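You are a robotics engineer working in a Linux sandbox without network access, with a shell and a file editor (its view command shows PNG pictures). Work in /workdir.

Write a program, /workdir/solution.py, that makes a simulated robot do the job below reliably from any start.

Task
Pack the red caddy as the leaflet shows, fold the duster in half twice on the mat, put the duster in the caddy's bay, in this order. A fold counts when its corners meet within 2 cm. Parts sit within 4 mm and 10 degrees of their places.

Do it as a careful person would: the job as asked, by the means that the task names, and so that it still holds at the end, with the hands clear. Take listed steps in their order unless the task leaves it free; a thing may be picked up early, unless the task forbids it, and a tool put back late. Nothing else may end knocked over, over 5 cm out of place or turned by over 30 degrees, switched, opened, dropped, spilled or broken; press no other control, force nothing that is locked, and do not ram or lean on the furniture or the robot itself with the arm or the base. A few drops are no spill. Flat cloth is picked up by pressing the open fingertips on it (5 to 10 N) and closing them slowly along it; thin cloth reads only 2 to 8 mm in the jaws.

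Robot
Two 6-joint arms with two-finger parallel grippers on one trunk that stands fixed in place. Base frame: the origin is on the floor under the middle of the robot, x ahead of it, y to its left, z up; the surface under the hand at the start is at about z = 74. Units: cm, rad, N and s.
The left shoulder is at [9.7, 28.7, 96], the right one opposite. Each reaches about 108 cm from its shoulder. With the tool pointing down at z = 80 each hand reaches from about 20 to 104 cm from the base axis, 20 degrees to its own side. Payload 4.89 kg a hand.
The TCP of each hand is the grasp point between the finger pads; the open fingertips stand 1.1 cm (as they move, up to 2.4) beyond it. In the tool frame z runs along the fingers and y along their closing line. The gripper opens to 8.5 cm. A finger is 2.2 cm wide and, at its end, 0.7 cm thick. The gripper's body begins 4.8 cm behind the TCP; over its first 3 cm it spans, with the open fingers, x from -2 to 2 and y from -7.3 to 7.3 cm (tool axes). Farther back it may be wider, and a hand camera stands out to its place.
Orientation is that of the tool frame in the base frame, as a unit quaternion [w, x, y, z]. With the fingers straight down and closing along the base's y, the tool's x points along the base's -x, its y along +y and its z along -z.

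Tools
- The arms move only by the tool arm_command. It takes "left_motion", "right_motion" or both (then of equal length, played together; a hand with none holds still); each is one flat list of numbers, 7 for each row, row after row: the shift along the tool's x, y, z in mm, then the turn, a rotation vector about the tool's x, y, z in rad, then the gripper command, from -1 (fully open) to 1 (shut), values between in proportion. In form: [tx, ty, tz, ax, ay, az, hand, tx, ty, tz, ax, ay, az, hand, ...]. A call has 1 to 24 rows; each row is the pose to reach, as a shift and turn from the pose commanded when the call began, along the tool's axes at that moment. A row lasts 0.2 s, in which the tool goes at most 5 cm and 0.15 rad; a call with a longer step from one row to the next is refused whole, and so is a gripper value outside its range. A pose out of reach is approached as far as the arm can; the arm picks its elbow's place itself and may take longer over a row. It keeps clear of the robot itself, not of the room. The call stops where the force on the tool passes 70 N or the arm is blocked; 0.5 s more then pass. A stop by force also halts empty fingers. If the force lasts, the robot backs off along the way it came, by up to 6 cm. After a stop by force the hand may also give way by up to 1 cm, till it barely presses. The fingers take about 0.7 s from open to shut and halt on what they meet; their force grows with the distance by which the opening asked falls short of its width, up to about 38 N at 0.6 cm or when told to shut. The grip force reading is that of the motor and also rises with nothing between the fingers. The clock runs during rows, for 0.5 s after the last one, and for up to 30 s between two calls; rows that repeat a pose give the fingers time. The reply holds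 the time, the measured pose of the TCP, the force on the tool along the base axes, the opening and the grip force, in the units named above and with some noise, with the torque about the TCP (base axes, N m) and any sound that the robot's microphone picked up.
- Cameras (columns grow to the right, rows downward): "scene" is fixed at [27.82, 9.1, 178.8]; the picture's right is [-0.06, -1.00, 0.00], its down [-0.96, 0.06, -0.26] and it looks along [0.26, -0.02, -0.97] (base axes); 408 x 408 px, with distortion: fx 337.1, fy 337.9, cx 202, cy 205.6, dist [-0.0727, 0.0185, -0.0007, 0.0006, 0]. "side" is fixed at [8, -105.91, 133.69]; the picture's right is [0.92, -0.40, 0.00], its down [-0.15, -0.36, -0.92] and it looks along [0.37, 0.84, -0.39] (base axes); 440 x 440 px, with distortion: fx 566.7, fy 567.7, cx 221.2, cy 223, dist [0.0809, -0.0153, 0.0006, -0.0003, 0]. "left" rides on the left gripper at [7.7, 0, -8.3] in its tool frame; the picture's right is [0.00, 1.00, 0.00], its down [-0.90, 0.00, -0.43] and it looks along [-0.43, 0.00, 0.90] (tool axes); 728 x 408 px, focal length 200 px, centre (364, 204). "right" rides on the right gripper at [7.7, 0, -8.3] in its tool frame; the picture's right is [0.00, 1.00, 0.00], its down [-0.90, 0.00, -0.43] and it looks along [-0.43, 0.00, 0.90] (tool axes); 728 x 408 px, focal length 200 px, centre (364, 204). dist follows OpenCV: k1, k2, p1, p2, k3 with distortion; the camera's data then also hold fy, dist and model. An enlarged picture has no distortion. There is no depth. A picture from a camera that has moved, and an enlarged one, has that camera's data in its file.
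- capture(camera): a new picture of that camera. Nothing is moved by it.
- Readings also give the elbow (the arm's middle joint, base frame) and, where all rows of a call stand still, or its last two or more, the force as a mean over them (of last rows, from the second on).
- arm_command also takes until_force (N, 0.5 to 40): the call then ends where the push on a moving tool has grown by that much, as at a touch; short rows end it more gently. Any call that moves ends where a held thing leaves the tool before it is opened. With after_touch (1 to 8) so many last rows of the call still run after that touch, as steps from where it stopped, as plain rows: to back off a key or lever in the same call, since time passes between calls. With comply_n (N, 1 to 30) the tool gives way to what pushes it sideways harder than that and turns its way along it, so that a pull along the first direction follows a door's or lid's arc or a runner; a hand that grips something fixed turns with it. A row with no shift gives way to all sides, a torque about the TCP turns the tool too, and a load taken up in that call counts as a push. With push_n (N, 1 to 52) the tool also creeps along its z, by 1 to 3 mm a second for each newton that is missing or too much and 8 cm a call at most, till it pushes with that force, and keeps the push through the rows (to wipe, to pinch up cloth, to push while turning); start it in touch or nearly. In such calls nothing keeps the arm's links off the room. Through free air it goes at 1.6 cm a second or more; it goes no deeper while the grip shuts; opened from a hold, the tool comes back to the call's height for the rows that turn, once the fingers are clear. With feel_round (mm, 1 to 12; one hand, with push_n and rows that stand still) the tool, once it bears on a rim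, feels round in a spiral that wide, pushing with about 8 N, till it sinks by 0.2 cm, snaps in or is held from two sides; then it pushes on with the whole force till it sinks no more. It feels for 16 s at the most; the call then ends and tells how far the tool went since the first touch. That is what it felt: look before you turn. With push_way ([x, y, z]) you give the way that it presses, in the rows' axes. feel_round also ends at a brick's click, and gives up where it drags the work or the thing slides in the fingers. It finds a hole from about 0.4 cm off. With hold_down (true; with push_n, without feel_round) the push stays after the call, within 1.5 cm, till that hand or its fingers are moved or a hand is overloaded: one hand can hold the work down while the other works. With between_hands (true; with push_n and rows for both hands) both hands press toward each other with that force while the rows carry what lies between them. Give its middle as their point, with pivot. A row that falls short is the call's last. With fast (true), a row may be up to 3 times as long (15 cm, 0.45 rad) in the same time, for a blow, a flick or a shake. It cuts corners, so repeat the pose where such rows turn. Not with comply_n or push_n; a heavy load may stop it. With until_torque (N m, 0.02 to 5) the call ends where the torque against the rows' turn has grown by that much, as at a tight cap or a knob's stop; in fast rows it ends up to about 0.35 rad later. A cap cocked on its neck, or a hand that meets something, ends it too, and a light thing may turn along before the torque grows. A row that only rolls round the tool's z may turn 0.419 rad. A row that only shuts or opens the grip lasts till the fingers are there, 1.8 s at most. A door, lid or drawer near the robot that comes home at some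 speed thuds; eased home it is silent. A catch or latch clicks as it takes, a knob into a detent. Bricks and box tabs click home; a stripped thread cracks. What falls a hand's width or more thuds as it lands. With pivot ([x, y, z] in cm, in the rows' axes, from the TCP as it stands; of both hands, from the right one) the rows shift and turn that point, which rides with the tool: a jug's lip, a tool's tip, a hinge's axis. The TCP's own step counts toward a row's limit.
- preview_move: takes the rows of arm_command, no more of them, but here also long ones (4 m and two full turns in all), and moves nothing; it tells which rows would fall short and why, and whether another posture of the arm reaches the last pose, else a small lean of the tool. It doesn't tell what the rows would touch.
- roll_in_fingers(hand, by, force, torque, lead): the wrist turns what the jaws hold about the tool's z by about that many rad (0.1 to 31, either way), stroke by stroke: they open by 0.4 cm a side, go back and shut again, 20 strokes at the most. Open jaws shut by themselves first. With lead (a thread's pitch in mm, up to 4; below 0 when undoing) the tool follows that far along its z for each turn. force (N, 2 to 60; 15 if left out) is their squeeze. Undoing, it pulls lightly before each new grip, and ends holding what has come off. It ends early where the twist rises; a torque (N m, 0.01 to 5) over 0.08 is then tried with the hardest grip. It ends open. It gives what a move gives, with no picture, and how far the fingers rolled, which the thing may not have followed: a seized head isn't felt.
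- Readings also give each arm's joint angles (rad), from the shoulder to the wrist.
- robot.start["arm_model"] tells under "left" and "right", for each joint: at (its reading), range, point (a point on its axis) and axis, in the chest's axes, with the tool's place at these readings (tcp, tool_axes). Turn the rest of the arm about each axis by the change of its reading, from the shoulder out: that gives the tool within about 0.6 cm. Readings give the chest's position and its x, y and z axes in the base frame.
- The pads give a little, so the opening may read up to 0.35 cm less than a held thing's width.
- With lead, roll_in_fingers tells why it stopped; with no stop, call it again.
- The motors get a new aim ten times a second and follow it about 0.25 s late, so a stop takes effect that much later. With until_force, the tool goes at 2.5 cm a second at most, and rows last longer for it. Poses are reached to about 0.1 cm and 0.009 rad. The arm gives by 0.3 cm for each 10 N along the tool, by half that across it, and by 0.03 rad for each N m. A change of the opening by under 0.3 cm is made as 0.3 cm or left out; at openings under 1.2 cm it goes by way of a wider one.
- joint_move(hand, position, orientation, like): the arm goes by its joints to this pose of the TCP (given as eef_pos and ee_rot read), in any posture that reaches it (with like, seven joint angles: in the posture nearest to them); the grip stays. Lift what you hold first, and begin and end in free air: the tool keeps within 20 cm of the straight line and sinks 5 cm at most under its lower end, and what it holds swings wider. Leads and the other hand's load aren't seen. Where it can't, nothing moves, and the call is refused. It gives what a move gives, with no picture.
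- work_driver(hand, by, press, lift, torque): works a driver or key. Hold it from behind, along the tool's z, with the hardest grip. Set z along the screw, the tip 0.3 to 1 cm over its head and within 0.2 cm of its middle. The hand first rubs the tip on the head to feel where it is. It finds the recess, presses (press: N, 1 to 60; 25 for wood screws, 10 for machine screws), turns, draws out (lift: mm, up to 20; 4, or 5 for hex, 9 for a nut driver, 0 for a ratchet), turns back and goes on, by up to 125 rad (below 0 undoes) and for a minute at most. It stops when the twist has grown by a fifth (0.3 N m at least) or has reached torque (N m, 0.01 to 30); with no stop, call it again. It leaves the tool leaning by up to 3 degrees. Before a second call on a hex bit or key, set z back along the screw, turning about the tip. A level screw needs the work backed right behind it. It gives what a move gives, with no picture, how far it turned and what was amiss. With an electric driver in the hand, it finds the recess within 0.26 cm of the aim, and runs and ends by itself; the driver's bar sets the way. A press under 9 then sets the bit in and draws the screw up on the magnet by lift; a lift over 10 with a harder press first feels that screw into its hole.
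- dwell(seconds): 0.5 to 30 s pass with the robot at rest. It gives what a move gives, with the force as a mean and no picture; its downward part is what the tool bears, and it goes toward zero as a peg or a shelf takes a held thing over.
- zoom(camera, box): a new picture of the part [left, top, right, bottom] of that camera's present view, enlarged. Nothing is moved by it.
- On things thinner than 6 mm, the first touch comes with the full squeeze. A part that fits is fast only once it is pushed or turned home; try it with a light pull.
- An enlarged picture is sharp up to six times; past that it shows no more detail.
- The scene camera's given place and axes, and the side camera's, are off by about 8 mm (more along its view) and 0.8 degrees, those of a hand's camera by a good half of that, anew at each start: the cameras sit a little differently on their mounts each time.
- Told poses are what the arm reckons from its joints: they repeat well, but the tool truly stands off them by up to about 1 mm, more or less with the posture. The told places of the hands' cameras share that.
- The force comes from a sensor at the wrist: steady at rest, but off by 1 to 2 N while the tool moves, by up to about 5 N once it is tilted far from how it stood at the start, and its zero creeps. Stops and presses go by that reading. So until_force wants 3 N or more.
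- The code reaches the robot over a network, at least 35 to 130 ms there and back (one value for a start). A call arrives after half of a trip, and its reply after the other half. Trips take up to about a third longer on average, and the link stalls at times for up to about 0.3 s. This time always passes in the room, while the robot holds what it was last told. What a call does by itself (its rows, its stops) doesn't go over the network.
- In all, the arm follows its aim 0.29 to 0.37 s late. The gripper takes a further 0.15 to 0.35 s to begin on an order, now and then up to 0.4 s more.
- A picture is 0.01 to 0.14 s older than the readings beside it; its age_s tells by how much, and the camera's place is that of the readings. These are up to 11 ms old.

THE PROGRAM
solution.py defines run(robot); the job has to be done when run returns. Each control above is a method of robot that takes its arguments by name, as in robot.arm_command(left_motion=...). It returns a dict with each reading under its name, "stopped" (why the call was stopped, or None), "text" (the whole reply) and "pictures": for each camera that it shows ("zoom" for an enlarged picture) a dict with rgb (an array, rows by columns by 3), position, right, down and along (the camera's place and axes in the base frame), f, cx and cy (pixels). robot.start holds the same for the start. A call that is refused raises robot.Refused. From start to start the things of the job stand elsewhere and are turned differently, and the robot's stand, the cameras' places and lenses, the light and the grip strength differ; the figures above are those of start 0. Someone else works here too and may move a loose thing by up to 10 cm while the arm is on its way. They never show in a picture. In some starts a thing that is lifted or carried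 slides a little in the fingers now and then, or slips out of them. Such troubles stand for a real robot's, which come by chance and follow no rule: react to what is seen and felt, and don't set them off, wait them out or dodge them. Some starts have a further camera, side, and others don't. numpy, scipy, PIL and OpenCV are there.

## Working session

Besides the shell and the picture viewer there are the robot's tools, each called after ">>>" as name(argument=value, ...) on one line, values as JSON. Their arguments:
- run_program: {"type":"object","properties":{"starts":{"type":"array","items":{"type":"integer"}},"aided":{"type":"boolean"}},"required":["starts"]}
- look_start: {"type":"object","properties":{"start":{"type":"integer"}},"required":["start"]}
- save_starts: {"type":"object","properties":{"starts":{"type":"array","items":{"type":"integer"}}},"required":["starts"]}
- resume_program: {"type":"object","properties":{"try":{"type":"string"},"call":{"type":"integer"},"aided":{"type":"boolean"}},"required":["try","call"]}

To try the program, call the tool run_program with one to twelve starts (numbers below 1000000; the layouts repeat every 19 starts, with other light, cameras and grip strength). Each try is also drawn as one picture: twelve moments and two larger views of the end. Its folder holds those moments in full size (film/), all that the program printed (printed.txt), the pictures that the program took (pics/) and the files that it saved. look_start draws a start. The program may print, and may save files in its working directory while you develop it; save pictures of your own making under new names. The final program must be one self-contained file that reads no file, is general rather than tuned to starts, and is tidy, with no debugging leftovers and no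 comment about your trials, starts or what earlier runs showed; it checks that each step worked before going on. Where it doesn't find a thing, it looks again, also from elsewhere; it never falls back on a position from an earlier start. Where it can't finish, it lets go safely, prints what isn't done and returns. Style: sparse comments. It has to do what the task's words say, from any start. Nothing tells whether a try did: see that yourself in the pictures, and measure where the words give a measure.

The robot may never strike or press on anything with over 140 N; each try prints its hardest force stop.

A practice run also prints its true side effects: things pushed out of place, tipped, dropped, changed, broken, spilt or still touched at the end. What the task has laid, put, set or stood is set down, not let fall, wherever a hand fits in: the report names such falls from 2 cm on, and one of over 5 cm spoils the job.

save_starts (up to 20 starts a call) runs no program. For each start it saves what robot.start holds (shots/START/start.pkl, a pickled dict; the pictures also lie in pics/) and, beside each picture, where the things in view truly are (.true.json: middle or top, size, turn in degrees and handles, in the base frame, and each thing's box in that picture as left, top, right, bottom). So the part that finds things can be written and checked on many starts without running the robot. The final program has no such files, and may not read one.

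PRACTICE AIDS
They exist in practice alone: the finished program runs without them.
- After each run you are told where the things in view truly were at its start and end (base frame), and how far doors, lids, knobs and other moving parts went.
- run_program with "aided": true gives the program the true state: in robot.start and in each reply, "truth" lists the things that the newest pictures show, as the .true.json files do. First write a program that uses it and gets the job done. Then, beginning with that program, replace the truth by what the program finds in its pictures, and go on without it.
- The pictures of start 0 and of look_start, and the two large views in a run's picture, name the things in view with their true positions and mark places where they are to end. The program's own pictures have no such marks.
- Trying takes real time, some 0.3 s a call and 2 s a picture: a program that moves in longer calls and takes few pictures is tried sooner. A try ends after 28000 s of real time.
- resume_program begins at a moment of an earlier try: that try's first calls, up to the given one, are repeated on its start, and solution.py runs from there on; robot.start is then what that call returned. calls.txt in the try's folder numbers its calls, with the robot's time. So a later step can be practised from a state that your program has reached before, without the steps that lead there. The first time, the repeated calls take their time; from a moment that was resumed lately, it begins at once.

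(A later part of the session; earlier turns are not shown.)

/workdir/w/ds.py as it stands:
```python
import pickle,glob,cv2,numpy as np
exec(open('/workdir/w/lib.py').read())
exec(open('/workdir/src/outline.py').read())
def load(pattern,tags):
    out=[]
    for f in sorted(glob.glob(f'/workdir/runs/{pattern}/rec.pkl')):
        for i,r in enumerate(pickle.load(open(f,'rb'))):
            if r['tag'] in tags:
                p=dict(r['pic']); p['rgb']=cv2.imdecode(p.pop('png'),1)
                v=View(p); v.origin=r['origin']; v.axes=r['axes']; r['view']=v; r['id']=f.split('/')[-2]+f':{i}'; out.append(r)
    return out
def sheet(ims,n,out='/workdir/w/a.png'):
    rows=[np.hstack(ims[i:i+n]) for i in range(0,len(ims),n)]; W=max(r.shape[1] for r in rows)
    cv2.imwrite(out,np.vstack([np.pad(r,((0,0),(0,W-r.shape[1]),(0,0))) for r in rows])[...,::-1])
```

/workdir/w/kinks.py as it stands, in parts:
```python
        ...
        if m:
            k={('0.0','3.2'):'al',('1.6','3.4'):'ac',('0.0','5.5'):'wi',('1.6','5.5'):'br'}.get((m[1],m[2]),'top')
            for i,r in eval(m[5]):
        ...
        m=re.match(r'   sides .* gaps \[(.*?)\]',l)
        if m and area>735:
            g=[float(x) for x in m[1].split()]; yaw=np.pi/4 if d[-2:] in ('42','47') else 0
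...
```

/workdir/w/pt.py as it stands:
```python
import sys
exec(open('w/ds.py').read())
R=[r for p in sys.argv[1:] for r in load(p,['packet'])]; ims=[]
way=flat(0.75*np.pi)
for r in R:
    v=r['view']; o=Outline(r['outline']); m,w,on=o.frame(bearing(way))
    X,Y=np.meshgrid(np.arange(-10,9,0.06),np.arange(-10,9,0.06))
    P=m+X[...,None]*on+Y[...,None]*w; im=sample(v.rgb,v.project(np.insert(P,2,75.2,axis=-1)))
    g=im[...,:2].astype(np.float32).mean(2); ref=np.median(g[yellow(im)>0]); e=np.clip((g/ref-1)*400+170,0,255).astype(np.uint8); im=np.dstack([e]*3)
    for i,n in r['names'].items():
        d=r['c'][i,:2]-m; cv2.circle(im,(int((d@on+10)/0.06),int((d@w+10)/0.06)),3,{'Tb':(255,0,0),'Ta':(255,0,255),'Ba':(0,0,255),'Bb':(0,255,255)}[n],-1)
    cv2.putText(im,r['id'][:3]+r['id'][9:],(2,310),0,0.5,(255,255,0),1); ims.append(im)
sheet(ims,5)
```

```bash
cd /workdir; cat runs/116_*/log.txt | cut -c1-260
```

```text
far left 64 11 [0.8 0.8] clear 9.2 4.5 0.5 gap 20.1 short of its aim | clock: 13.9 left_eef_pos: [64.1, 10.96, 90.97] left_ee_rot: [-0.001, 0.923, 0.385, 0.0] left_contact_force: [-0.2, 0.0, 0.0] left_torque: [0.01, -0.03, -0.01] l
   park [40, 40] 63.4
far right 64 -14 [0.8 0.8] clear 9.7 4.6 0.3 gap 19.8 short of its aim | 
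   park [40, 40] 60.0
far left 69 -14 [0. 0.] clear 21.0 12.1 6.3 gap 18.3 None | 
   park [40, 40] 63.1
far left 72 11 [0.8 0. ] clear 10.1 4.5 0.4 gap 19.8 short of its aim | clock: 14.9 left_eef_pos: [71.78, 10.99, 91.04] left_ee_rot: [0.0, 0.924, 0.382, 0.001] left_contact_force: [0.2, -0.7, 0.4] left_torque: [0.07, 0.0, 0.0] left_
   park [40, 40] 63.4
far left 67 -14 [-0.8  0. ] clear 10.9 5.6 -0.3 gap 17.7 short of its aim | 
   park [40, 40] 63.3
far right 71 11 [0.8 0.8] clear 15.1 7.2 -1.9 gap 13.4 short of its aim | 
   park [40, 40] 62.9
far right 71 11 [ 0.  -0.8] clear 15.5 7.4 -2.0 gap 12.9 short of its aim | clock: 17.9 left_eef_pos: [58.39, 12.83, 90.87] left_ee_rot: [-0.001, 0.382, 0.924, 0.0] left_contact_force: [-0.1, 0.0, -0.3] left_torque: [-0.01, -0.03, 0.01]
   park [40, 40] 63.3
far right 65 11 [ 0.8 -0.8] clear 10.9 5.7 -0.3 gap 17.8 short of its aim | 
   park [40, 40] 63.3
far left 70 11 [ 0.8 -0.8] clear 7.3 4.1 -0.0 gap 20.0 short of its aim | 
   park [13, 16] -0.0
    right away 4.0 4.0 clock: 53.3 left_eef_pos: [70.27, 11.02, 90.91] left_ee_rot: [-0.001, 0.924, 0.383, 0.002] left_cont
    right side 4.1 4.1 clock: 54.8 left_eef_pos: [70.28, 11.02, 90.91] left_ee_rot: [-0.001, 0.924, 0.383, 0.002] left_cont
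    right up 4.0 4.2 clock: 56.3 left_eef_pos: [70.27, 11.02, 90.91] left_ee_rot: [-0.001, 0.924, 0.383, 0.002] left_cont
    left away 3.9 8.1 clock: 58.0 left_eef_pos: [74.21, 11.02, 90.91] left_ee_rot: [-0.001, 0.924, 0.383, 0.001] left_cont
    left side 4.0 8.7 clock: 59.4 left_eef_pos: [74.22, 15.01, 90.88] left_ee_rot: [-0.001, 0.924, 0.383, 0.001] left_cont
    left up 4.0 8.6 clock: 60.9 left_eef_pos: [74.21, 15.01, 94.88] left_ee_rot: [-0.001, 0.924, 0.383, 0.001] left_cont
   park [40, 40] 63.3
far right 70 -14 [0.8 0.8] clear 8.3 4.0 0.2 gap 20.1 short of its aim | clock: 14.4 left_eef_pos: [50.15, -16.15, 89.64] left_ee_rot: [0.0, -0.383, 0.924, 0.0] left_contact_force: [-0.6, 0.2, -0.3] left_torque: [-0.05, -0.1, 0.0] le
   park [10, 13] 1.1
    left away 4.0 5.0 clock: 17.0 left_eef_pos: [46.08, -11.53, 90.68] left_ee_rot: [0.001, -0.384, 0.924, 0.0] left_conta
    left side 4.0 6.7 clock: 18.5 left_eef_pos: [46.11, -7.53, 90.73] left_ee_rot: [0.0, -0.384, 0.924, 0.0] left_contact_
    left up 4.1 6.9 clock: 20.0 left_eef_pos: [46.03, -7.48, 94.75] left_ee_rot: [0.0, -0.384, 0.924, 0.0] left_contact_
    right away 4.0 10.6 clock: 21.7 left_eef_pos: [46.04, -7.48, 94.74] left_ee_rot: [0.0, -0.384, 0.924, 0.0] left_contact_
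    right side 3.9 12.4 clock: 23.2 left_eef_pos: [46.05, -7.49, 94.74] left_ee_rot: [0.0, -0.384, 0.924, 0.0] left_contact_
    right up 4.0 12.2 clock: 24.7 left_eef_pos: [46.05, -7.49, 94.73] left_ee_rot: [0.0, -0.384, 0.924, 0.0] left_contact_
   park [40, 40] 59.7
far right 65 -14 [0. 0.] clear 12.6 5.3 0.1 gap 18.7 short of its aim | 
   park [40, 40] 63.1
far left 75 -14 [-0.8  0.8] clear 13.8 6.8 -1.6 gap 14.8 short of its aim | 
   park [40, 40] 63.1
far right 63 -14 [-0.8  0. ] clear 7.5 4.2 0.2 gap 20.0 short of its aim | clock: 14.8 left_eef_pos: [43.17, -17.45, 89.64] left_ee_rot: [0.001, 0.002, 1.0, -0.002] left_contact_force: [-0.5, 0.0, 0.3] left_torque: [-0.01, -0.07, 0.01]
   park [15, 12] 0.2
    left away 4.0 4.1 clock: 17.7 left_eef_pos: [39.23, -18.14, 90.06] left_ee_rot: [0.002, 0.001, 1.0, -0.002] left_conta
    left side 4.0 4.3 clock: 19.3 left_eef_pos: [39.16, -14.18, 90.1] left_ee_rot: [0.002, 0.001, 1.0, -0.002] left_contac
    left up 4.0 4.4 clock: 20.9 left_eef_pos: [39.2, -14.2, 94.07] left_ee_rot: [0.002, 0.001, 1.0, -0.002] left_contact
    right away 4.0 8.3 clock: 22.4 left_eef_pos: [39.2, -14.2, 94.06] left_ee_rot: [0.002, 0.001, 1.0, -0.002] left_contact
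    right side 4.0 8.9 clock: 24.0 left_eef_pos: [39.19, -14.21, 94.07] left_ee_rot: [0.002, 0.002, 1.0, -0.002] left_conta
    right up 4.0 8.8 clock: 25.5 left_eef_pos: [39.19, -14.2, 94.06] left_ee_rot: [0.002, 0.001, 1.0, -0.002] left_contac
   park [40, 40] 63.0
far right 62 -14 [0.  0.8] clear 9.5 4.5 0.5 gap 20.1 short of its aim | 
   park [11, 23] 25.1
    left away 4.0 29.0 clock: 44.9 left_eef_pos: [40.8, 12.52, 94.11] left_ee_rot: [0.0, -0.383, 0.924, 0.001] left_contact
    left side 4.0 32.9 clock: 46.5 left_eef_pos: [40.76, 16.5, 94.1] left_ee_rot: [0.0, -0.383, 0.924, 0.001] left_contact_
    left up 4.1 32.5 clock: 48.0 left_eef_pos: [40.74, 16.5, 98.14] left_ee_rot: [0.0, -0.383, 0.924, 0.001] left_contact
    right away 0.8 33.0 clock: 49.2 left_eef_pos: [40.75, 16.49, 98.15] left_ee_rot: [0.0, -0.383, 0.924, 0.001] left_contac
    right side 0.8 33.4 clock: 50.4 left_eef_pos: [40.76, 16.5, 98.15] left_ee_rot: [0.0, -0.383, 0.924, 0.001] left_contact
    right up 4.0 33.8 clock: 51.9 left_eef_pos: [40.76, 16.49, 98.15] left_ee_rot: [0.0, -0.383, 0.924, 0.001] left_contac
   park [23, 25] 38.6
far left 74 -14 [-0.8  0. ] clear 11.0 5.6 -0.4 gap 17.8 short of its aim | 
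   park [40, 40] 63.1
far left 66 11 [-0.8 -0.8] clear 12.3 5.3 0.1 gap 18.6 short of its aim | clock: 14.4 left_eef_pos: [66.2, 10.99, 91.02] left_ee_rot: [0.0, 0.924, -0.384, -0.002] left_contact_force: [-0.1, 0.5, 0.6] left_torque: [-0.08, -0.01, 0.0] l
   park [40, 40] 59.7
far left 64 11 [-0.8  0.8] clear 7.2 4.1 0.0 gap 19.9 short of its aim | 
   park [13, 17] -0.0
    right away 4.0 3.9 clock: 32.6 left_eef_pos: [64.05, 11.01, 91.0] left_ee_rot: [0.002, 0.924, -0.382, 0.001] left_conta
    right side 4.1 4.1 clock: 34.1 left_eef_pos: [64.05, 11.01, 91.0] left_ee_rot: [0.002, 0.924, -0.382, 0.001] left_conta
    right up 4.0 4.3 clock: 35.5 left_eef_pos: [64.05, 11.01, 91.0] left_ee_rot: [0.002, 0.924, -0.382, 0.001] left_conta
    left away 4.0 8.2 clock: 37.2 left_eef_pos: [68.06, 10.96, 91.01] left_ee_rot: [0.002, 0.924, -0.382, 0.001] left_cont
    left side 4.0 8.8 clock: 38.6 left_eef_pos: [68.07, 14.91, 91.05] left_ee_rot: [0.002, 0.924, -0.382, 0.002] left_cont
    left up 4.0 8.7 clock: 40.1 left_eef_pos: [68.04, 14.92, 95.0] left_ee_rot: [0.002, 0.924, -0.382, 0.001] left_conta
   park [40, 40] 63.4
far right 68 11 [-0.8 -0.8] clear 14.1 6.7 -1.8 gap 14.2 short of its aim | 
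   park [40, 40] 63.4
```

```bash
cd /workdir; ls runs/116_start5/film; cat runs/116_start5/log.txt | cut -c1-120 | tail -12; python3 -c "
import pickle;s=pickle.load(open('shots/10/start.pkl','rb'));print({k:v for k,v in s['arm_model']['right'].items() if k in('at','range')})"; tail -22 runs/116_start5/calls.txt | tr '\n' ';'
```

```text
00_0s.png
01_8s.png
02_13s.png
03_19s.png
04_26s.png
05_31s.png
06_43s.png
07_49s.png
08_54s.png
09_63s.png
10_72s.png
11_72s.png
   park [40, 40] 63.0
far right 62 -14 [0.  0.8] clear 9.5 4.5 0.5 gap 20.1 short of its aim | 
   park [11, 23] 25.1
    left away 4.0 29.0 clock: 44.9 left_eef_pos: [40.8, 12.52, 94.11] left_ee_rot: [0.0, -0.383, 0.924, 0.001] left_cont
    left side 4.0 32.9 clock: 46.5 left_eef_pos: [40.76, 16.5, 94.1] left_ee_rot: [0.0, -0.383, 0.924, 0.001] left_conta
    left up 4.1 32.5 clock: 48.0 left_eef_pos: [40.74, 16.5, 98.14] left_ee_rot: [0.0, -0.383, 0.924, 0.001] left_contac
    right away 0.8 33.0 clock: 49.2 left_eef_pos: [40.75, 16.49, 98.15] left_ee_rot: [0.0, -0.383, 0.924, 0.001] left_co
    right side 0.8 33.4 clock: 50.4 left_eef_pos: [40.76, 16.5, 98.15] left_ee_rot: [0.0, -0.383, 0.924, 0.001] left_con
    right up 4.0 33.8 clock: 51.9 left_eef_pos: [40.76, 16.49, 98.15] left_ee_rot: [0.0, -0.383, 0.924, 0.001] left_cont
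   park [23, 25] 38.6
far left 74 -14 [-0.8  0. ] clear 11.0 5.6 -0.4 gap 17.8 short of its aim | 
   park [40, 40] 63.1
{'at': [0.16162, 0.18343, 0.0, 1.67272, 1.85598, 1.57027, 0.16057], 'range': [[-2.96706, 2.96706], [-1.65806, 1.95477], [0.0, 0.0], [0.03491, 2.86234], [-1.15192, 4.76475], [-2.96706, 2.96706], [-3.05433, 3.05433]]}
11 24.0 s arm_command;12 25.5 s arm_command;13 29.5 s arm_command;14 30.8 s arm_command;15 34.2 s arm_command;16 37.0 s arm_command;17 39.1 s arm_command;18 41.1 s arm_command;19 43.4 s arm_command;20 44.9 s arm_command;21 46.5 s arm_command;22 48.0 s arm_command;23 49.2 s arm_command;24 50.4 s arm_command;25 51.9 s arm_command;26 53.1 s arm_command;27 54.3 s arm_command;28 57.6 s arm_command;29 63.0 s arm_command;30 65.2 s arm_command;31 67.7 s arm_command;32 71.7 s arm_command;
```

View /workdir/runs/116_start5/film.png

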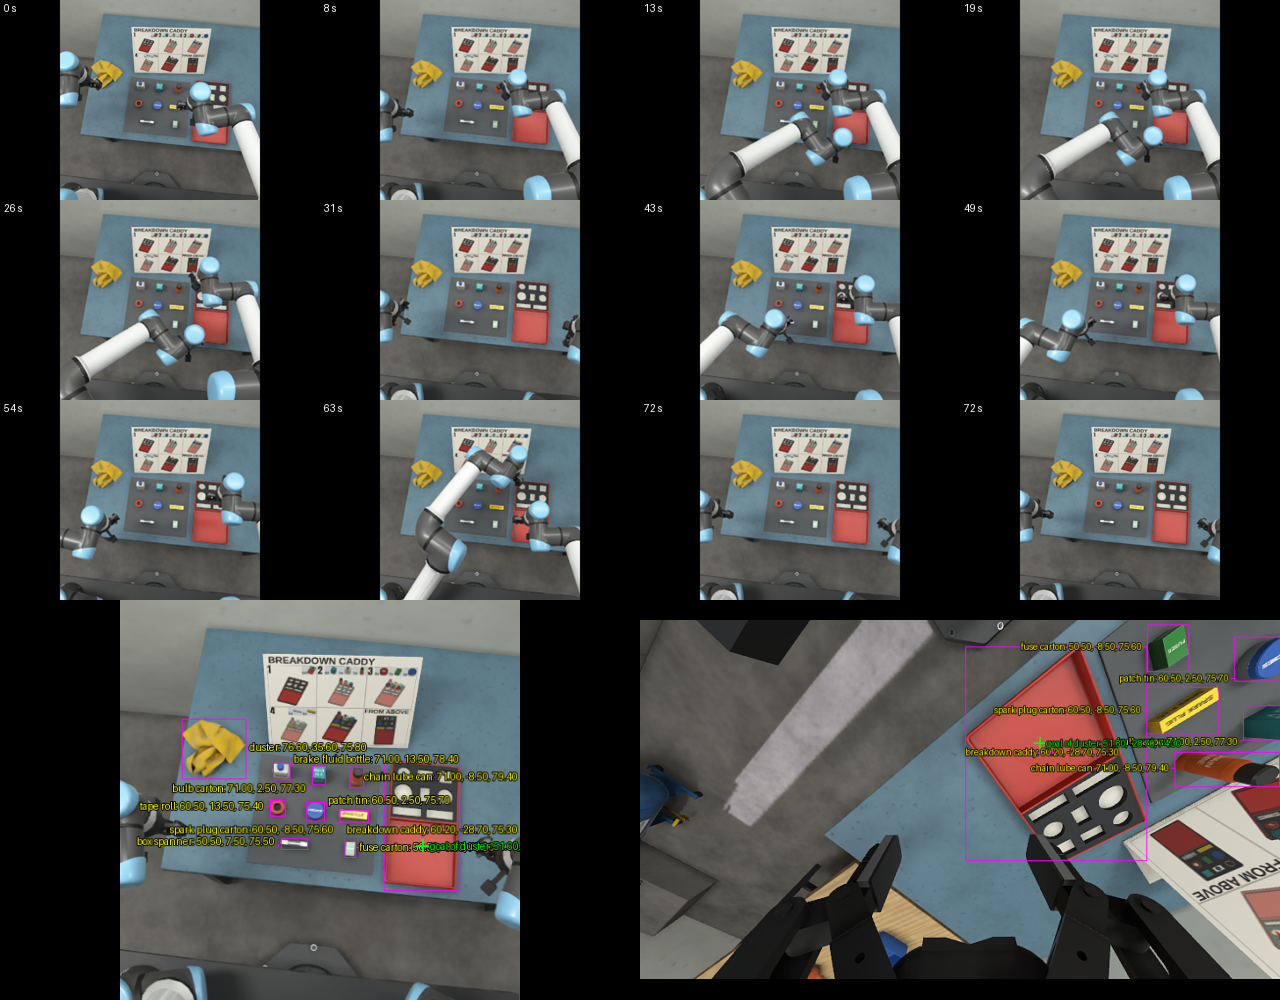

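```bash
cd /workdir; sed -n '/flank/,$p' runs/113_start68/log.txt | cut -c1-150 | head -14; for s in 64 66; do sed -n '/FLAT/,$p' runs/113_start$s/log.txt | cut -c1-150 | head -22; done; python3 w/pt.py '113_*' 2>&1 | tail -3
```

```text
  flank
   pinch left 1.6 6.0 4.2 w 0.48 [(2, [-4.1, -0.3, -0.5])]
round 9 area 326 t 616.7 [[55.1, 18.3, 76.0], [45.6, 9.1, 75.4], [52.4, -3.6, 75.2], [60.1, 5.1, 75.3]] 0.43 [11.6, 13.2, 14.1, 14.4, 15.0, 22.1]
  tip
   pinch left 1.6 4.2 1.8 w 0.21 [(0, [2.4, -0.0, -1.2])]
round 10 area 265 t 647.3 [[44.4, -6.7, 74.7], [57.0, 8.1, 77.6], [58.9, 9.2, 74.6], [53.2, -0.4, 76.0]] 0.35 [3.7, 9.4, 10.9, 11.3, 19.7, 21.5]
  tip
   pinch left 1.6 4.2 1.8 w 0.32 [(2, [-2.9, 0.5, 2.4])]
round 11 area 190 t 674.1 [[57.8, 11.2, 75.4], [53.7, 3.3, 78.6], [48.9, -7.1, 74.9], [56.8, 0.5, 75.5]] 0.25 [5.2, 9.5, 10.7, 11.0, 12.0, 20.4]
  flank
   pinch left 1.6 6.0 4.2 w 0.27 [(1, [-0.2, 0.0, -0.3])]
round 12 area 168 t 704.4 [[50.2, 4.8, 76.1], [49.6, -6.2, 77.2], [53.2, -0.7, 77.1], [59.2, -0.1, 78.7]] 0.22 [6.2, 6.3, 6.6, 10.6, 11.1, 11.5]
  tip
   pinch left 1.6 4.2 1.8 w 0.23 [(3, [1.5, 0.1, -4.0])]
FLAT ['Ta', 'Tb', 'Bb', 'Ba'] [26.3 25.5 27.6 27.5] diag 38.6 36.9 z [0.  0.9 0.  0.2] t 744.0
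   ridge [0.57, 0.6]
   hang t772 Ba(-13.0,15.2,2.3) Bb(14.6,14.3,3.9) Ta(-14.5,15.3,5.3) Tb(11.7,16.5,5.4) [3.4, 3.9]
   laid [0.23, 0.23] t778 Ba(-12.9,7.3,0.7) Bb(14.8,5.2,0.5) Ta(-14.4,4.4,0.1) Tb(11.9,3.9,1.5) [3.3, 3.3]
  STRIP 400 bare [2.6 1.4 0.1] t785 Ba(-12.9,7.3,0.7) Bb(14.7,5.3,0.6) Ta(-14.3,4.5,0.1) Tb(11.8,3.9,1.5) [3.2, 3.3]
  STRIP 383 bare [0.9 1.  0.9] t799 Ba(-12.8,7.5,0.4) Bb(14.8,5.2,0.6) Ta(-12.6,6.8,0.4) Tb(13.0,2.8,1.5) [0.8, 3.2]
  gathered [0.73, 0.31] last (1.6, 0.7) t818 Ba(-12.6,7.3,0.8) Bb(11.4,5.1,0.5) Ta(-13.1,6.8,0.3) Tb(9.4,2.2,1.6) [0.9, 3.6]
   ridge [0.68, 0.31]
   hang t824 Ba(13.2,4.6,3.3) Bb(15.4,2.7,3.9) Ta(13.0,4.3,3.8) Tb(15.7,0.0,6.2) 5.9
   laid [0.29, 0.29] t830 Ba(3.6,5.6,0.6) Bb(3.3,4.1,1.5) Ta(3.1,5.7,0.3) Tb(1.0,1.7,1.8) 4.8
   insets [1.2 1.6 2.1] [1.  1.2 1.8] size 15.2 15.0
  PACKET 200 gap 2.4 excess 0.85 t837 Ba(3.7,5.7,0.6) Bb(3.4,4.1,1.4) Ta(3.1,5.7,0.3) Tb(1.2,1.7,1.8) 4.9
   insets [1.2 1.6 2.1] [1.  1.2 1.8] size 15.2 15.0
   insets [0.8 0.8 0.8] [0.7 0.7 1.1] size 15.1 14.8
  PACKET 198 gap 1.0 excess 0.72 t852 Ba(3.7,5.7,0.6) Bb(3.5,4.6,1.3) Ta(3.1,5.7,0.3) Tb(1.4,3.0,1.9) 3.7
   insets [0.8 0.8 0.8] [0.7 0.7 1.1] size 15.1 14.8
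   insets [0.8 0.8 0.8] [0.7 0.7 1.1] size 15.1 14.8
  PACKET 198 gap 1.0 excess 0.72 t852 Ba(3.7,5.7,0.6) Bb(3.5,4.6,1.3) Ta(3.1,5.7,0.3) Tb(1.4,3.0,1.9) 3.7
round 0 area 199 t853 Ba(3.7,5.7,0.6) Bb(3.5,4.6,1.3) Ta(3.1,5.7,0.3) Tb(1.4,3.0,1.9) 3.7
  tip
   pinch left 1.6 4.2 1.8 w 0.23 [(0, [-1.3, -0.3, 2.1]), (1, [2.1, -0.5, -2.1]), (2, [-0.9, 0.0, -0.8]), (3, [-1.7, 0.2, 1.9])]
round 1 area 324 t880 Ba(2.6,2.6,0.9) Bb(-21.3,1.4,3.1) Ta(14.8,-3.4,0.9) Tb(-0.6,-11.4,1.2) [13.6, 14.4]
FLAT ['Bb', 'Ba', 'Ta', 'Tb'] [27.7 27.1 25.9 27.5] diag 38.5 38.0 z [0.  0.7 0.  0.6] t 836.5
   ridge [0.32, 0.24]
   hang t866 Ba(-13.3,14.6,2.5) Bb(14.2,15.8,2.5) Ta(-13.8,15.1,5.3) Tb(12.8,16.5,5.6) [2.9, 3.5]
   laid [0.28, 0.24] t873 Ba(-13.9,6.9,0.1) Bb(13.9,7.0,0.6) Ta(-13.9,4.2,0.3) Tb(12.6,4.0,0.9) [2.7, 3.2]
  STRIP 426 bare [3.2 3.1 3.2] t880 Ba(-13.8,6.9,0.1) Bb(13.9,7.0,0.7) Ta(-14.0,4.2,0.3) Tb(12.6,4.2,1.0) [2.7, 3.1]
  STRIP 389 bare [1.1 1.2 0.9] t896 Ba(-13.8,7.0,0.1) Bb(14.0,7.1,0.6) Ta(-14.0,6.3,0.7) Tb(12.4,6.7,0.7) [0.9, 1.6]
  STRIP 389 bare [0.9 1.1 0.9] t911 Ba(-13.8,7.0,0.1) Bb(14.0,7.1,0.6) Ta(-13.8,6.6,0.7) Tb(12.5,6.7,0.8) [0.7, 1.5]
  gathered [0.44, 0.64] last (2.0, 0.95) t930 Ba(-13.5,7.0,0.1) Bb(9.4,6.1,0.4) Ta(-14.6,6.1,0.6) Tb(8.4,5.3,0.6) [1.3, 1.5]
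   ridge [0.44, 0.6]
   hang t936 Ba(14.0,2.8,1.9) Bb(14.2,5.7,4.4) Ta(13.0,2.6,3.1) Tb(14.7,5.2,6.5) 5.2
   laid [0.36, 0.24] t944 Ba(4.4,3.8,1.2) Bb(2.0,6.2,1.0) Ta(3.3,3.6,0.6) Tb(0.0,5.9,1.1) 4.9
   insets [0. 0. 0.] [3.  2.1 0.8] size 15.0 15.9
  PACKET 211 gap 3.6 excess 1.50 t949 Ba(4.4,3.8,1.2) Bb(2.1,6.2,0.9) Ta(3.3,3.6,0.6) Tb(0.0,5.9,1.1) 4.9
   insets [0. 0. 0.] [3.  2.1 0.8] size 15.0 15.9
  PACKET 211 gap 3.6 excess 1.50 t949 Ba(4.4,3.8,1.2) Bb(2.1,6.2,0.9) Ta(3.3,3.6,0.6) Tb(0.0,5.9,1.1) 4.9
round 0 area 217 t950 Ba(4.4,3.8,1.2) Bb(2.1,6.2,0.9) Ta(3.3,3.6,0.6) Tb(0.0,5.9,1.1) 4.9
  tip
   pinch left 1.6 4.2 1.8 w 0.28 []
```

View /workdir/w/a.png

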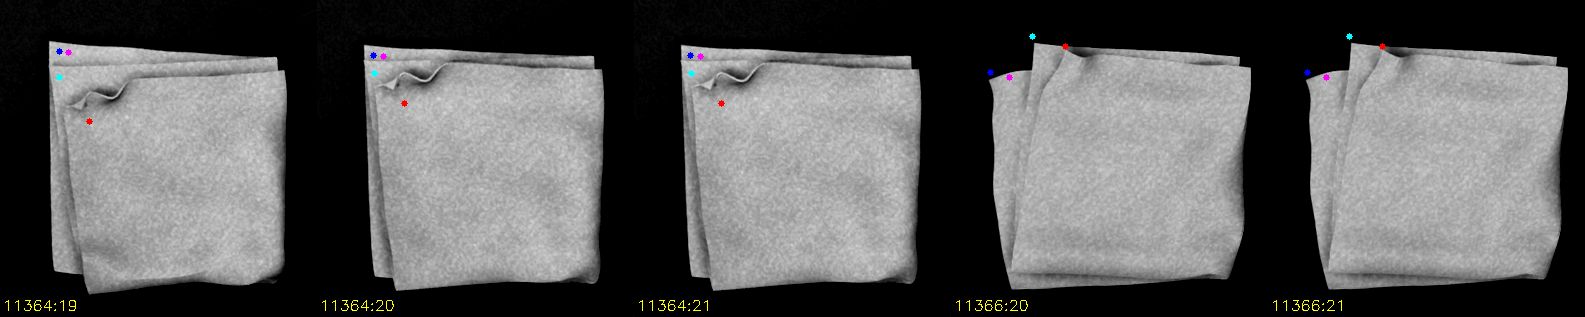

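```bash
cd /workdir; python3 w/kinks.py 110 | cut -c1-200; sed -i "s/('1.6','3.4'):'ac'/('1.6','3.4'):'ac',('1.6','4.2'):'ac'/; s/area>735/area>700/" w/kinks.py; python3 w/kinks.py 113 | cut -c1-200 | grep -A4 "^64\|^66\|^70\|^72\|^73"
```

```text
38
   al2[-0.4,-0.1,0.1] <1.1>0.3
   al2[0.1,-0.0,-0.6] al2[-1.0,-0.1,-1.1] <0.5>0.2
   wi7[1.5,-0.4,-1.2] <0.4>0.1
   al2[0.2,0.1,-0.0] al2[1.2,0.1,-1.6] al3[-0.2,-0.1,-2.1] al2[0.7,0.0,-1.1] <1.2>0.4
39
   alx ac2[0.9,-0.0,-0.0] alx ac2[1.0,-0.0,0.1] <0.6>0.1 alx ac2[2.0,0.5,0.5] al2[0.0,-0.1,0.0] <0.5>0.2 alx ac2[1.9,-0.1,-0.7] <0.4>0.3 alx ac2[1.8,0.0,0.0] alx ac2[1.0,-0.0,-0.2] al2[-0.1,-0.1,0.0] 
   al2[-0.9,0.1,-0.1] <1.5>0.9 al2[-1.7,-0.0,-1.6] al2[-0.4,-0.0,-1.2] alx acx wi3[2.7,-0.7,-1.4] <1.7>1.0 al2[-2.0,0.0,-1.8] <1.6>1.0 al2[0.3,-0.0,-0.6] top4[2.0,1.5,-1.8] al2[-1.2,0.2,0.6] al2[-1.4,
   wi4[2.4,-1.5,-1.6] al2[-0.5,-0.0,-0.6] alx ac2[0.6,0.0,0.1] <0.3>0.1 al2[-0.5,-0.1,0.1] <0.6>0.2 alx wi2[3.2,-0.5,0.4] al2[0.1,-0.0,0.1] <0.6>0.1 alx ac2[1.0,-0.8,0.8] <0.3>0.0 alx ac2[1.4,-0.0,-1.
   al2[0.0,-0.0,-0.1] <1.3>1.7 al2[-0.3,0.4,1.3] al2[-1.3,-0.0,-2.0] <0.9>2.3 al2[-1.2,0.0,-1.4] al2[0.6,-0.0,-2.8] al2[-1.3,0.0,-1.3] <1.7>2.9 al2[0.2,-0.0,-1.6] al2[-0.2,-0.1,-0.7] <0.7>0.5
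40
   alx ac2[-1.9,-1.3,2.3] al2[2.6,-0.7,-1.1] <0.1>0.1 alx ac2[0.7,0.0,0.1] <0.1>0.3 al2[0.3,-0.0,-1.1] <0.3>0.2
   top4[-1.9,-0.8,0.8] al2[0.2,-0.0,-0.1] <1.1>0.4 al2[0.3,-0.1,0.1] al2[0.6,-0.0,-0.3] al2[0.6,-0.0,-0.7] <0.9>0.8 top2[-0.7,-2.3,2.2] al2[1.9,-0.2,0.9] <1.0>0.2
   al2[3.1,-0.5,1.1] alx ac2[1.0,0.0,0.1] al2[-0.9,0.0,0.1] <0.8>0.3 al1[-0.3,0.0,0.1] <0.3>0.2 alx ac2[1.5,-0.0,-1.0] al2[0.0,0.0,-0.3] <0.1>0.1
   top4[1.3,0.2,2.4] <0.9>1.8 al2[-0.8,0.0,-1.0] <2.4>3.1 al2[-0.7,0.0,-0.8] <1.9>0.6
41
   alx ac2[1.6,0.0,-1.0] alx ac2[1.8,0.0,0.2] al3[1.9,-0.0,1.5] <0.5>0.1 al2[-0.0,0.1,-0.4] <0.4>0.2
   al2[0.7,2.0,2.4] al2[0.2,-0.0,-1.1] al2[-0.1,0.0,-1.6] <1.1>1.0
   al2[1.7,-0.0,-0.9] alx ac2[1.5,-0.0,-0.9] al2[-0.4,-0.0,-0.7] <0.2>0.1
   al2[0.1,-0.0,0.2] alx ac2[-0.4,1.2,2.1] <1.4>0.3 al2[-0.8,-0.0,0.1] <1.1>0.4
42
   alx ac2[1.6,-0.0,0.2] acx br2[1.7,1.0,0.6] alx ac2[1.6,-0.1,-0.9] al2[-0.2,0.1,-0.3] <0.7>0.2 al2[1.0,-0.0,-0.6] <0.5>0.3
   alx acx wi3[0.0,-0.4,0.6] ac3[-2.4,-0.8,0.8] <1.4>0.7 al2[-0.3,0.0,-0.6] <1.4>0.7
   al2[0.4,0.0,-0.5] alx ac2[2.4,0.0,-0.7] <0.4>0.3
   al2[-0.2,-0.1,0.0] al2[0.7,-0.1,-0.0] <1.9>0.4
43
   al2[0.4,-0.0,-0.7] <0.4>0.3 alx ac2[1.4,0.8,0.8] <0.3>0.2 alx ac2[1.1,0.9,0.5] <0.1>0.2 al2[-0.0,0.0,0.0] <1.0>0.2 al2[-0.2,-0.0,0.1] <0.9>0.2 al2[-0.2,0.0,0.2] <0.5>0.5 al2[0.1,0.0,-1.2] <0.6>0.5 
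   al2[1.2,-0.0,0.0] al2[-1.1,0.1,-1.3] al2[0.7,0.1,-1.3] <2.0>1.9 alx acx wi3[-0.6,-0.1,-2.9] <2.5>2.0 al2[1.8,-1.4,1.1] <2.9>1.2 al2[0.7,-0.0,-0.4] <2.0>2.3 al2[-0.3,0.5,2.3] al2[-0.6,-0.0,-0.3] <1.
   wi4[2.4,-0.1,-1.1] <0.5>0.2 alx ac2[1.0,-0.9,0.7] <0.3>0.2 alx ac2[1.3,-0.0,-0.9] <0.1>0.2 al2[-0.0,-0.1,-0.3] <0.3>0.3 al2[0.7,0.1,-0.6] <0.4>0.4 alx ac2[2.0,-0.0,-0.5] <0.5>0.1
   al2[-0.3,0.0,-0.8] al2[-0.1,0.0,-0.2] <1.3>0.3 al2[-0.2,0.0,-0.8] <0.4>0.4 al2[-0.4,1.1,0.4] <0.8>0.5 al2[-0.2,-0.0,-0.7] <1.0>0.4 al2[1.0,-0.8,0.2] <2.1>1.3 al2[-1.5,0.8,0.2] <1.7>0.4 alx acx wi2[
44
   alx ac2[0.9,0.0,-1.2] alx ac1[-0.2,2.6,1.3] alx ac2[1.5,0.8,0.8] <0.6>0.3
   al2[-0.6,-0.1,0.1] <1.4>0.5
   wi4[2.9,-0.6,-1.7] al2[0.2,0.0,-0.9] al2[0.3,0.0,-1.0] <0.3>0.2
   <0.4>0.4
46
   <0.2>0.1
   alx acx wi2[0.6,-0.0,-1.0] <1.8>0.8
   wi5[0.4,-1.1,1.4] al2[-0.0,0.0,-0.2] <0.2>0.1
   al2[-0.4,0.0,-0.2] al2[0.4,0.1,-1.1] al2[-1.7,-0.0,-0.5] <0.6>0.9
47
   alx ac2[0.8,-0.0,-1.3] al3[1.4,-0.0,-1.8] al2[-0.4,-0.1,-1.0] <1.1>0.1 al2[0.3,0.1,-0.8] <0.8>0.7
   al2[-0.8,-0.1,-0.0] <1.3>1.1 al2[-0.5,-0.1,-0.6] <1.1>0.4
   wi4[2.9,-1.3,-0.2] alx acx wi2[-1.2,-0.0,-2.4] al2[-0.5,-0.1,0.0] <0.6>0.1
   al2[0.5,-2.0,1.7] al2[0.1,-0.1,-0.1] <1.2>0.2 al2[-0.2,-0.0,0.2] <0.8>0.1
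48
   alx ac3[1.5,-0.1,-1.0] alx acx wi3[-1.2,0.1,-0.9] <1.1>0.3
   al2[0.0,-0.0,-0.1] al2[0.1,-0.0,-0.3] <1.8>0.4
   wi4[2.1,-1.1,1.2] <1.9>0.0
   alx ac2[-0.6,-0.0,-1.2] al3[-0.6,-0.1,-2.6] alx ac2[1.3,1.6,0.1] <1.3>0.4
51
   alx ac2[1.1,0.0,-1.0] al2[-0.1,0.0,0.0] al2[0.7,-0.0,-0.3] alx acx wi2[-2.2,0.6,-1.8] <1.0>0.7 alx ac2[1.4,-1.0,0.2] <0.2>1.2 al2[-0.2,0.0,-1.5] <1.0>0.5 al2[-0.7,-0.0,-1.2] <0.7>0.5 alx ac2[1.2,1.
   al2[-2.2,-1.2,-2.1] al2[-1.1,0.0,-2.3] <1.2>2.1 al2[-1.5,-0.1,-0.3] <2.2>2.1 al2[-1.1,0.0,-0.3] al2[0.1,0.0,-0.0] <0.6>2.3 al2[-1.4,-0.1,-0.3] <1.5>3.0 al2[1.6,0.0,0.2] al2[-1.5,0.0,-1.3] <1.6>1.4
   top3[-2.9,-0.3,-0.3] alx ac2[1.9,0.0,-0.4] al2[0.4,0.0,-0.8] <0.8>0.1 alx ac2[1.8,0.0,-0.0] <0.4>0.2 al2[0.1,-0.0,0.2] <0.3 alx acx wi2[1.0,0.9,0.7] <1.5>0.2 al2[-0.0,-0.1,0.1] <1.0>1.2 top4[0.6,0.
   <1.5>1.0 al2[1.4,0.1,-1.6] <1.6>1.5 alx acx wi3[-1.9,-0.2,-1.0] <1.1 top2[-0.7,-2.6,0.3] al2[-1.1,1.1,2.3] al2[1.4,-0.0,-1.6] al2[0.2,0.1,-1.5] <1.2>0.8 al2[-1.3,-0.0,-1.3] <1.1>1.1 al2[0.4,0.0,-0.
52
   
   
   
   
64
   ac2[1.7,-0.1,0.1] ac2[0.1,-0.0,-0.3] ac2[2.1,-0.1,0.0] ac3[1.9,-0.0,0.0] ac2[2.2,0.1,-1.1] ac2[1.1,-0.9,2.0] ac2[1.5,-1.0,0.2] <0.1>0.1
   ac2[1.7,-0.1,1.1] ac4[0.4,0.1,-1.8] ac2[1.8,-0.0,-0.9] ac2[1.8,-0.0,-0.8] <0.7>1.7
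   ac2[1.7,-0.0,-1.9] top2[1.5,-1.3,0.3] ac4[-2.2,2.5,0.1] ac3[2.0,-0.1,-1.0] ac3[2.2,-0.1,0.1] <0.4>0.1
   ac2[1.3,0.0,0.6] <0.7>0.2
66
   ac2[0.3,-0.0,-2.7] ac2[0.5,-0.9,1.1] <1.2>0.5 ac3[2.0,-0.0,-0.3] ac3[2.1,0.1,0.3] <0.8>0.2
   ac2[2.0,-0.8,0.3] <0.6>0.2 ac2[-1.7,-0.7,0.5] ac2[1.4,1.0,-0.5] <0.2>0.0
   br2[-1.6,-1.0,1.6] ac3[1.1,0.0,0.7] <2.9>3.1 ac2[1.1,0.0,0.7] ac3[2.3,0.1,-2.3] ac2[-1.7,-0.0,-0.0] ac2[-0.8,0.1,0.1] <0.2>1.2
   <1.2>1.0 ac2[-1.9,-0.1,0.2] ac2[1.5,-0.0,-0.8] <1.5>1.2
--
70
   ac2[-1.6,0.0,-1.9] ac2[1.7,-0.1,-0.5] br2[1.1,-1.5,1.2] ac4[-0.2,-0.1,1.6] ac3[2.1,-0.1,-1.5] ac2[1.9,0.1,-1.1] ac2[1.7,-0.1,-2.1] top3[2.1,-2.2,-0.4] ac3[1.7,0.0,-1.6]
   acx br3[-2.2,-0.2,-1.7] ac2[1.6,0.0,-1.0] ac3[0.3,-0.1,0.7] ac4[-0.5,0.8,1.0] acx br4[-2.3,0.1,0.2] ac2[-1.8,-0.7,2.1]
   br5[0.3,2.0,0.2] ac2[1.7,0.0,-1.7] ac3[1.7,0.0,-1.7] ac2[1.8,0.1,-0.7] ac2[-1.8,-0.0,-0.1] ac2[1.4,0.0,-1.3] ac2[1.9,0.0,-0.1] acx br3[1.8,0.0,-1.3]
   acx br4[2.0,-0.7,1.2] ac2[1.2,0.1,1.1]
72
   ac3[0.8,0.1,-1.8] ac2[1.9,-0.0,0.2] ac3[-0.5,0.0,-1.8] ac2[1.4,0.0,-2.1] ac2[1.5,0.0,0.1] <0.1>0.2 ac3[1.9,0.1,0.1] ac3[1.0,1.8,2.0] <1.3
   acx br3[2.4,1.0,-0.3] ac2[0.2,-0.0,-0.4] <1.0>1.6 ac2[1.2,1.3,0.4] ac2[1.3,0.0,-0.6] <0.2 ac2[-2.3,0.0,-1.0]
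   br3[2.2,0.8,-2.3] ac2[-0.5,2.5,0.6] ac2[1.7,-0.1,-1.0] ac3[-1.4,0.0,-0.0] <0.1 ac3[1.2,0.0,-0.4] <0.6>0.4 ac2[-0.1,0.0,0.0] <1.2
   acx br2[-2.6,0.7,1.0] ac2[1.1,-0.1,0.7] <0.8 ac2[1.5,0.0,0.8] <0.4>0.4 ac3[1.8,-0.0,-0.6] <0.7
73
   ac2[-0.1,-1.7,0.2] ac3[-0.7,-0.1,-1.8] ac2[1.2,0.0,-1.6] ac4[1.0,-0.1,-2.0] ac2[1.4,-0.0,-1.5] ac2[0.9,0.0,-2.2] ac2[0.9,1.1,0.2]
   ac3[-1.0,-0.0,-1.2] ac2[0.5,-0.1,2.1] ac2[1.2,-0.0,0.8] ac2[1.5,-0.0,-0.8] ac2[1.3,0.0,-1.5] ac4[-2.9,-1.0,1.3]
   ac2[1.7,-0.0,-0.9] ac2[2.1,-0.1,0.4] ac3[-2.1,1.0,2.5] ac4[-1.0,1.3,0.8] ac4[-1.8,0.1,-0.6]
   ac2[1.4,0.1,-0.8] ac2[-0.5,-0.1,-0.1] ac7[-1.7,-0.2,-2.0] ac2[2.5,0.8,-1.2] ac2[2.0,0.5,0.7] ac2[0.6,0.0,-1.0] ac2[1.4,0.4,1.5] ac2[1.4,-0.1,0.2]
```

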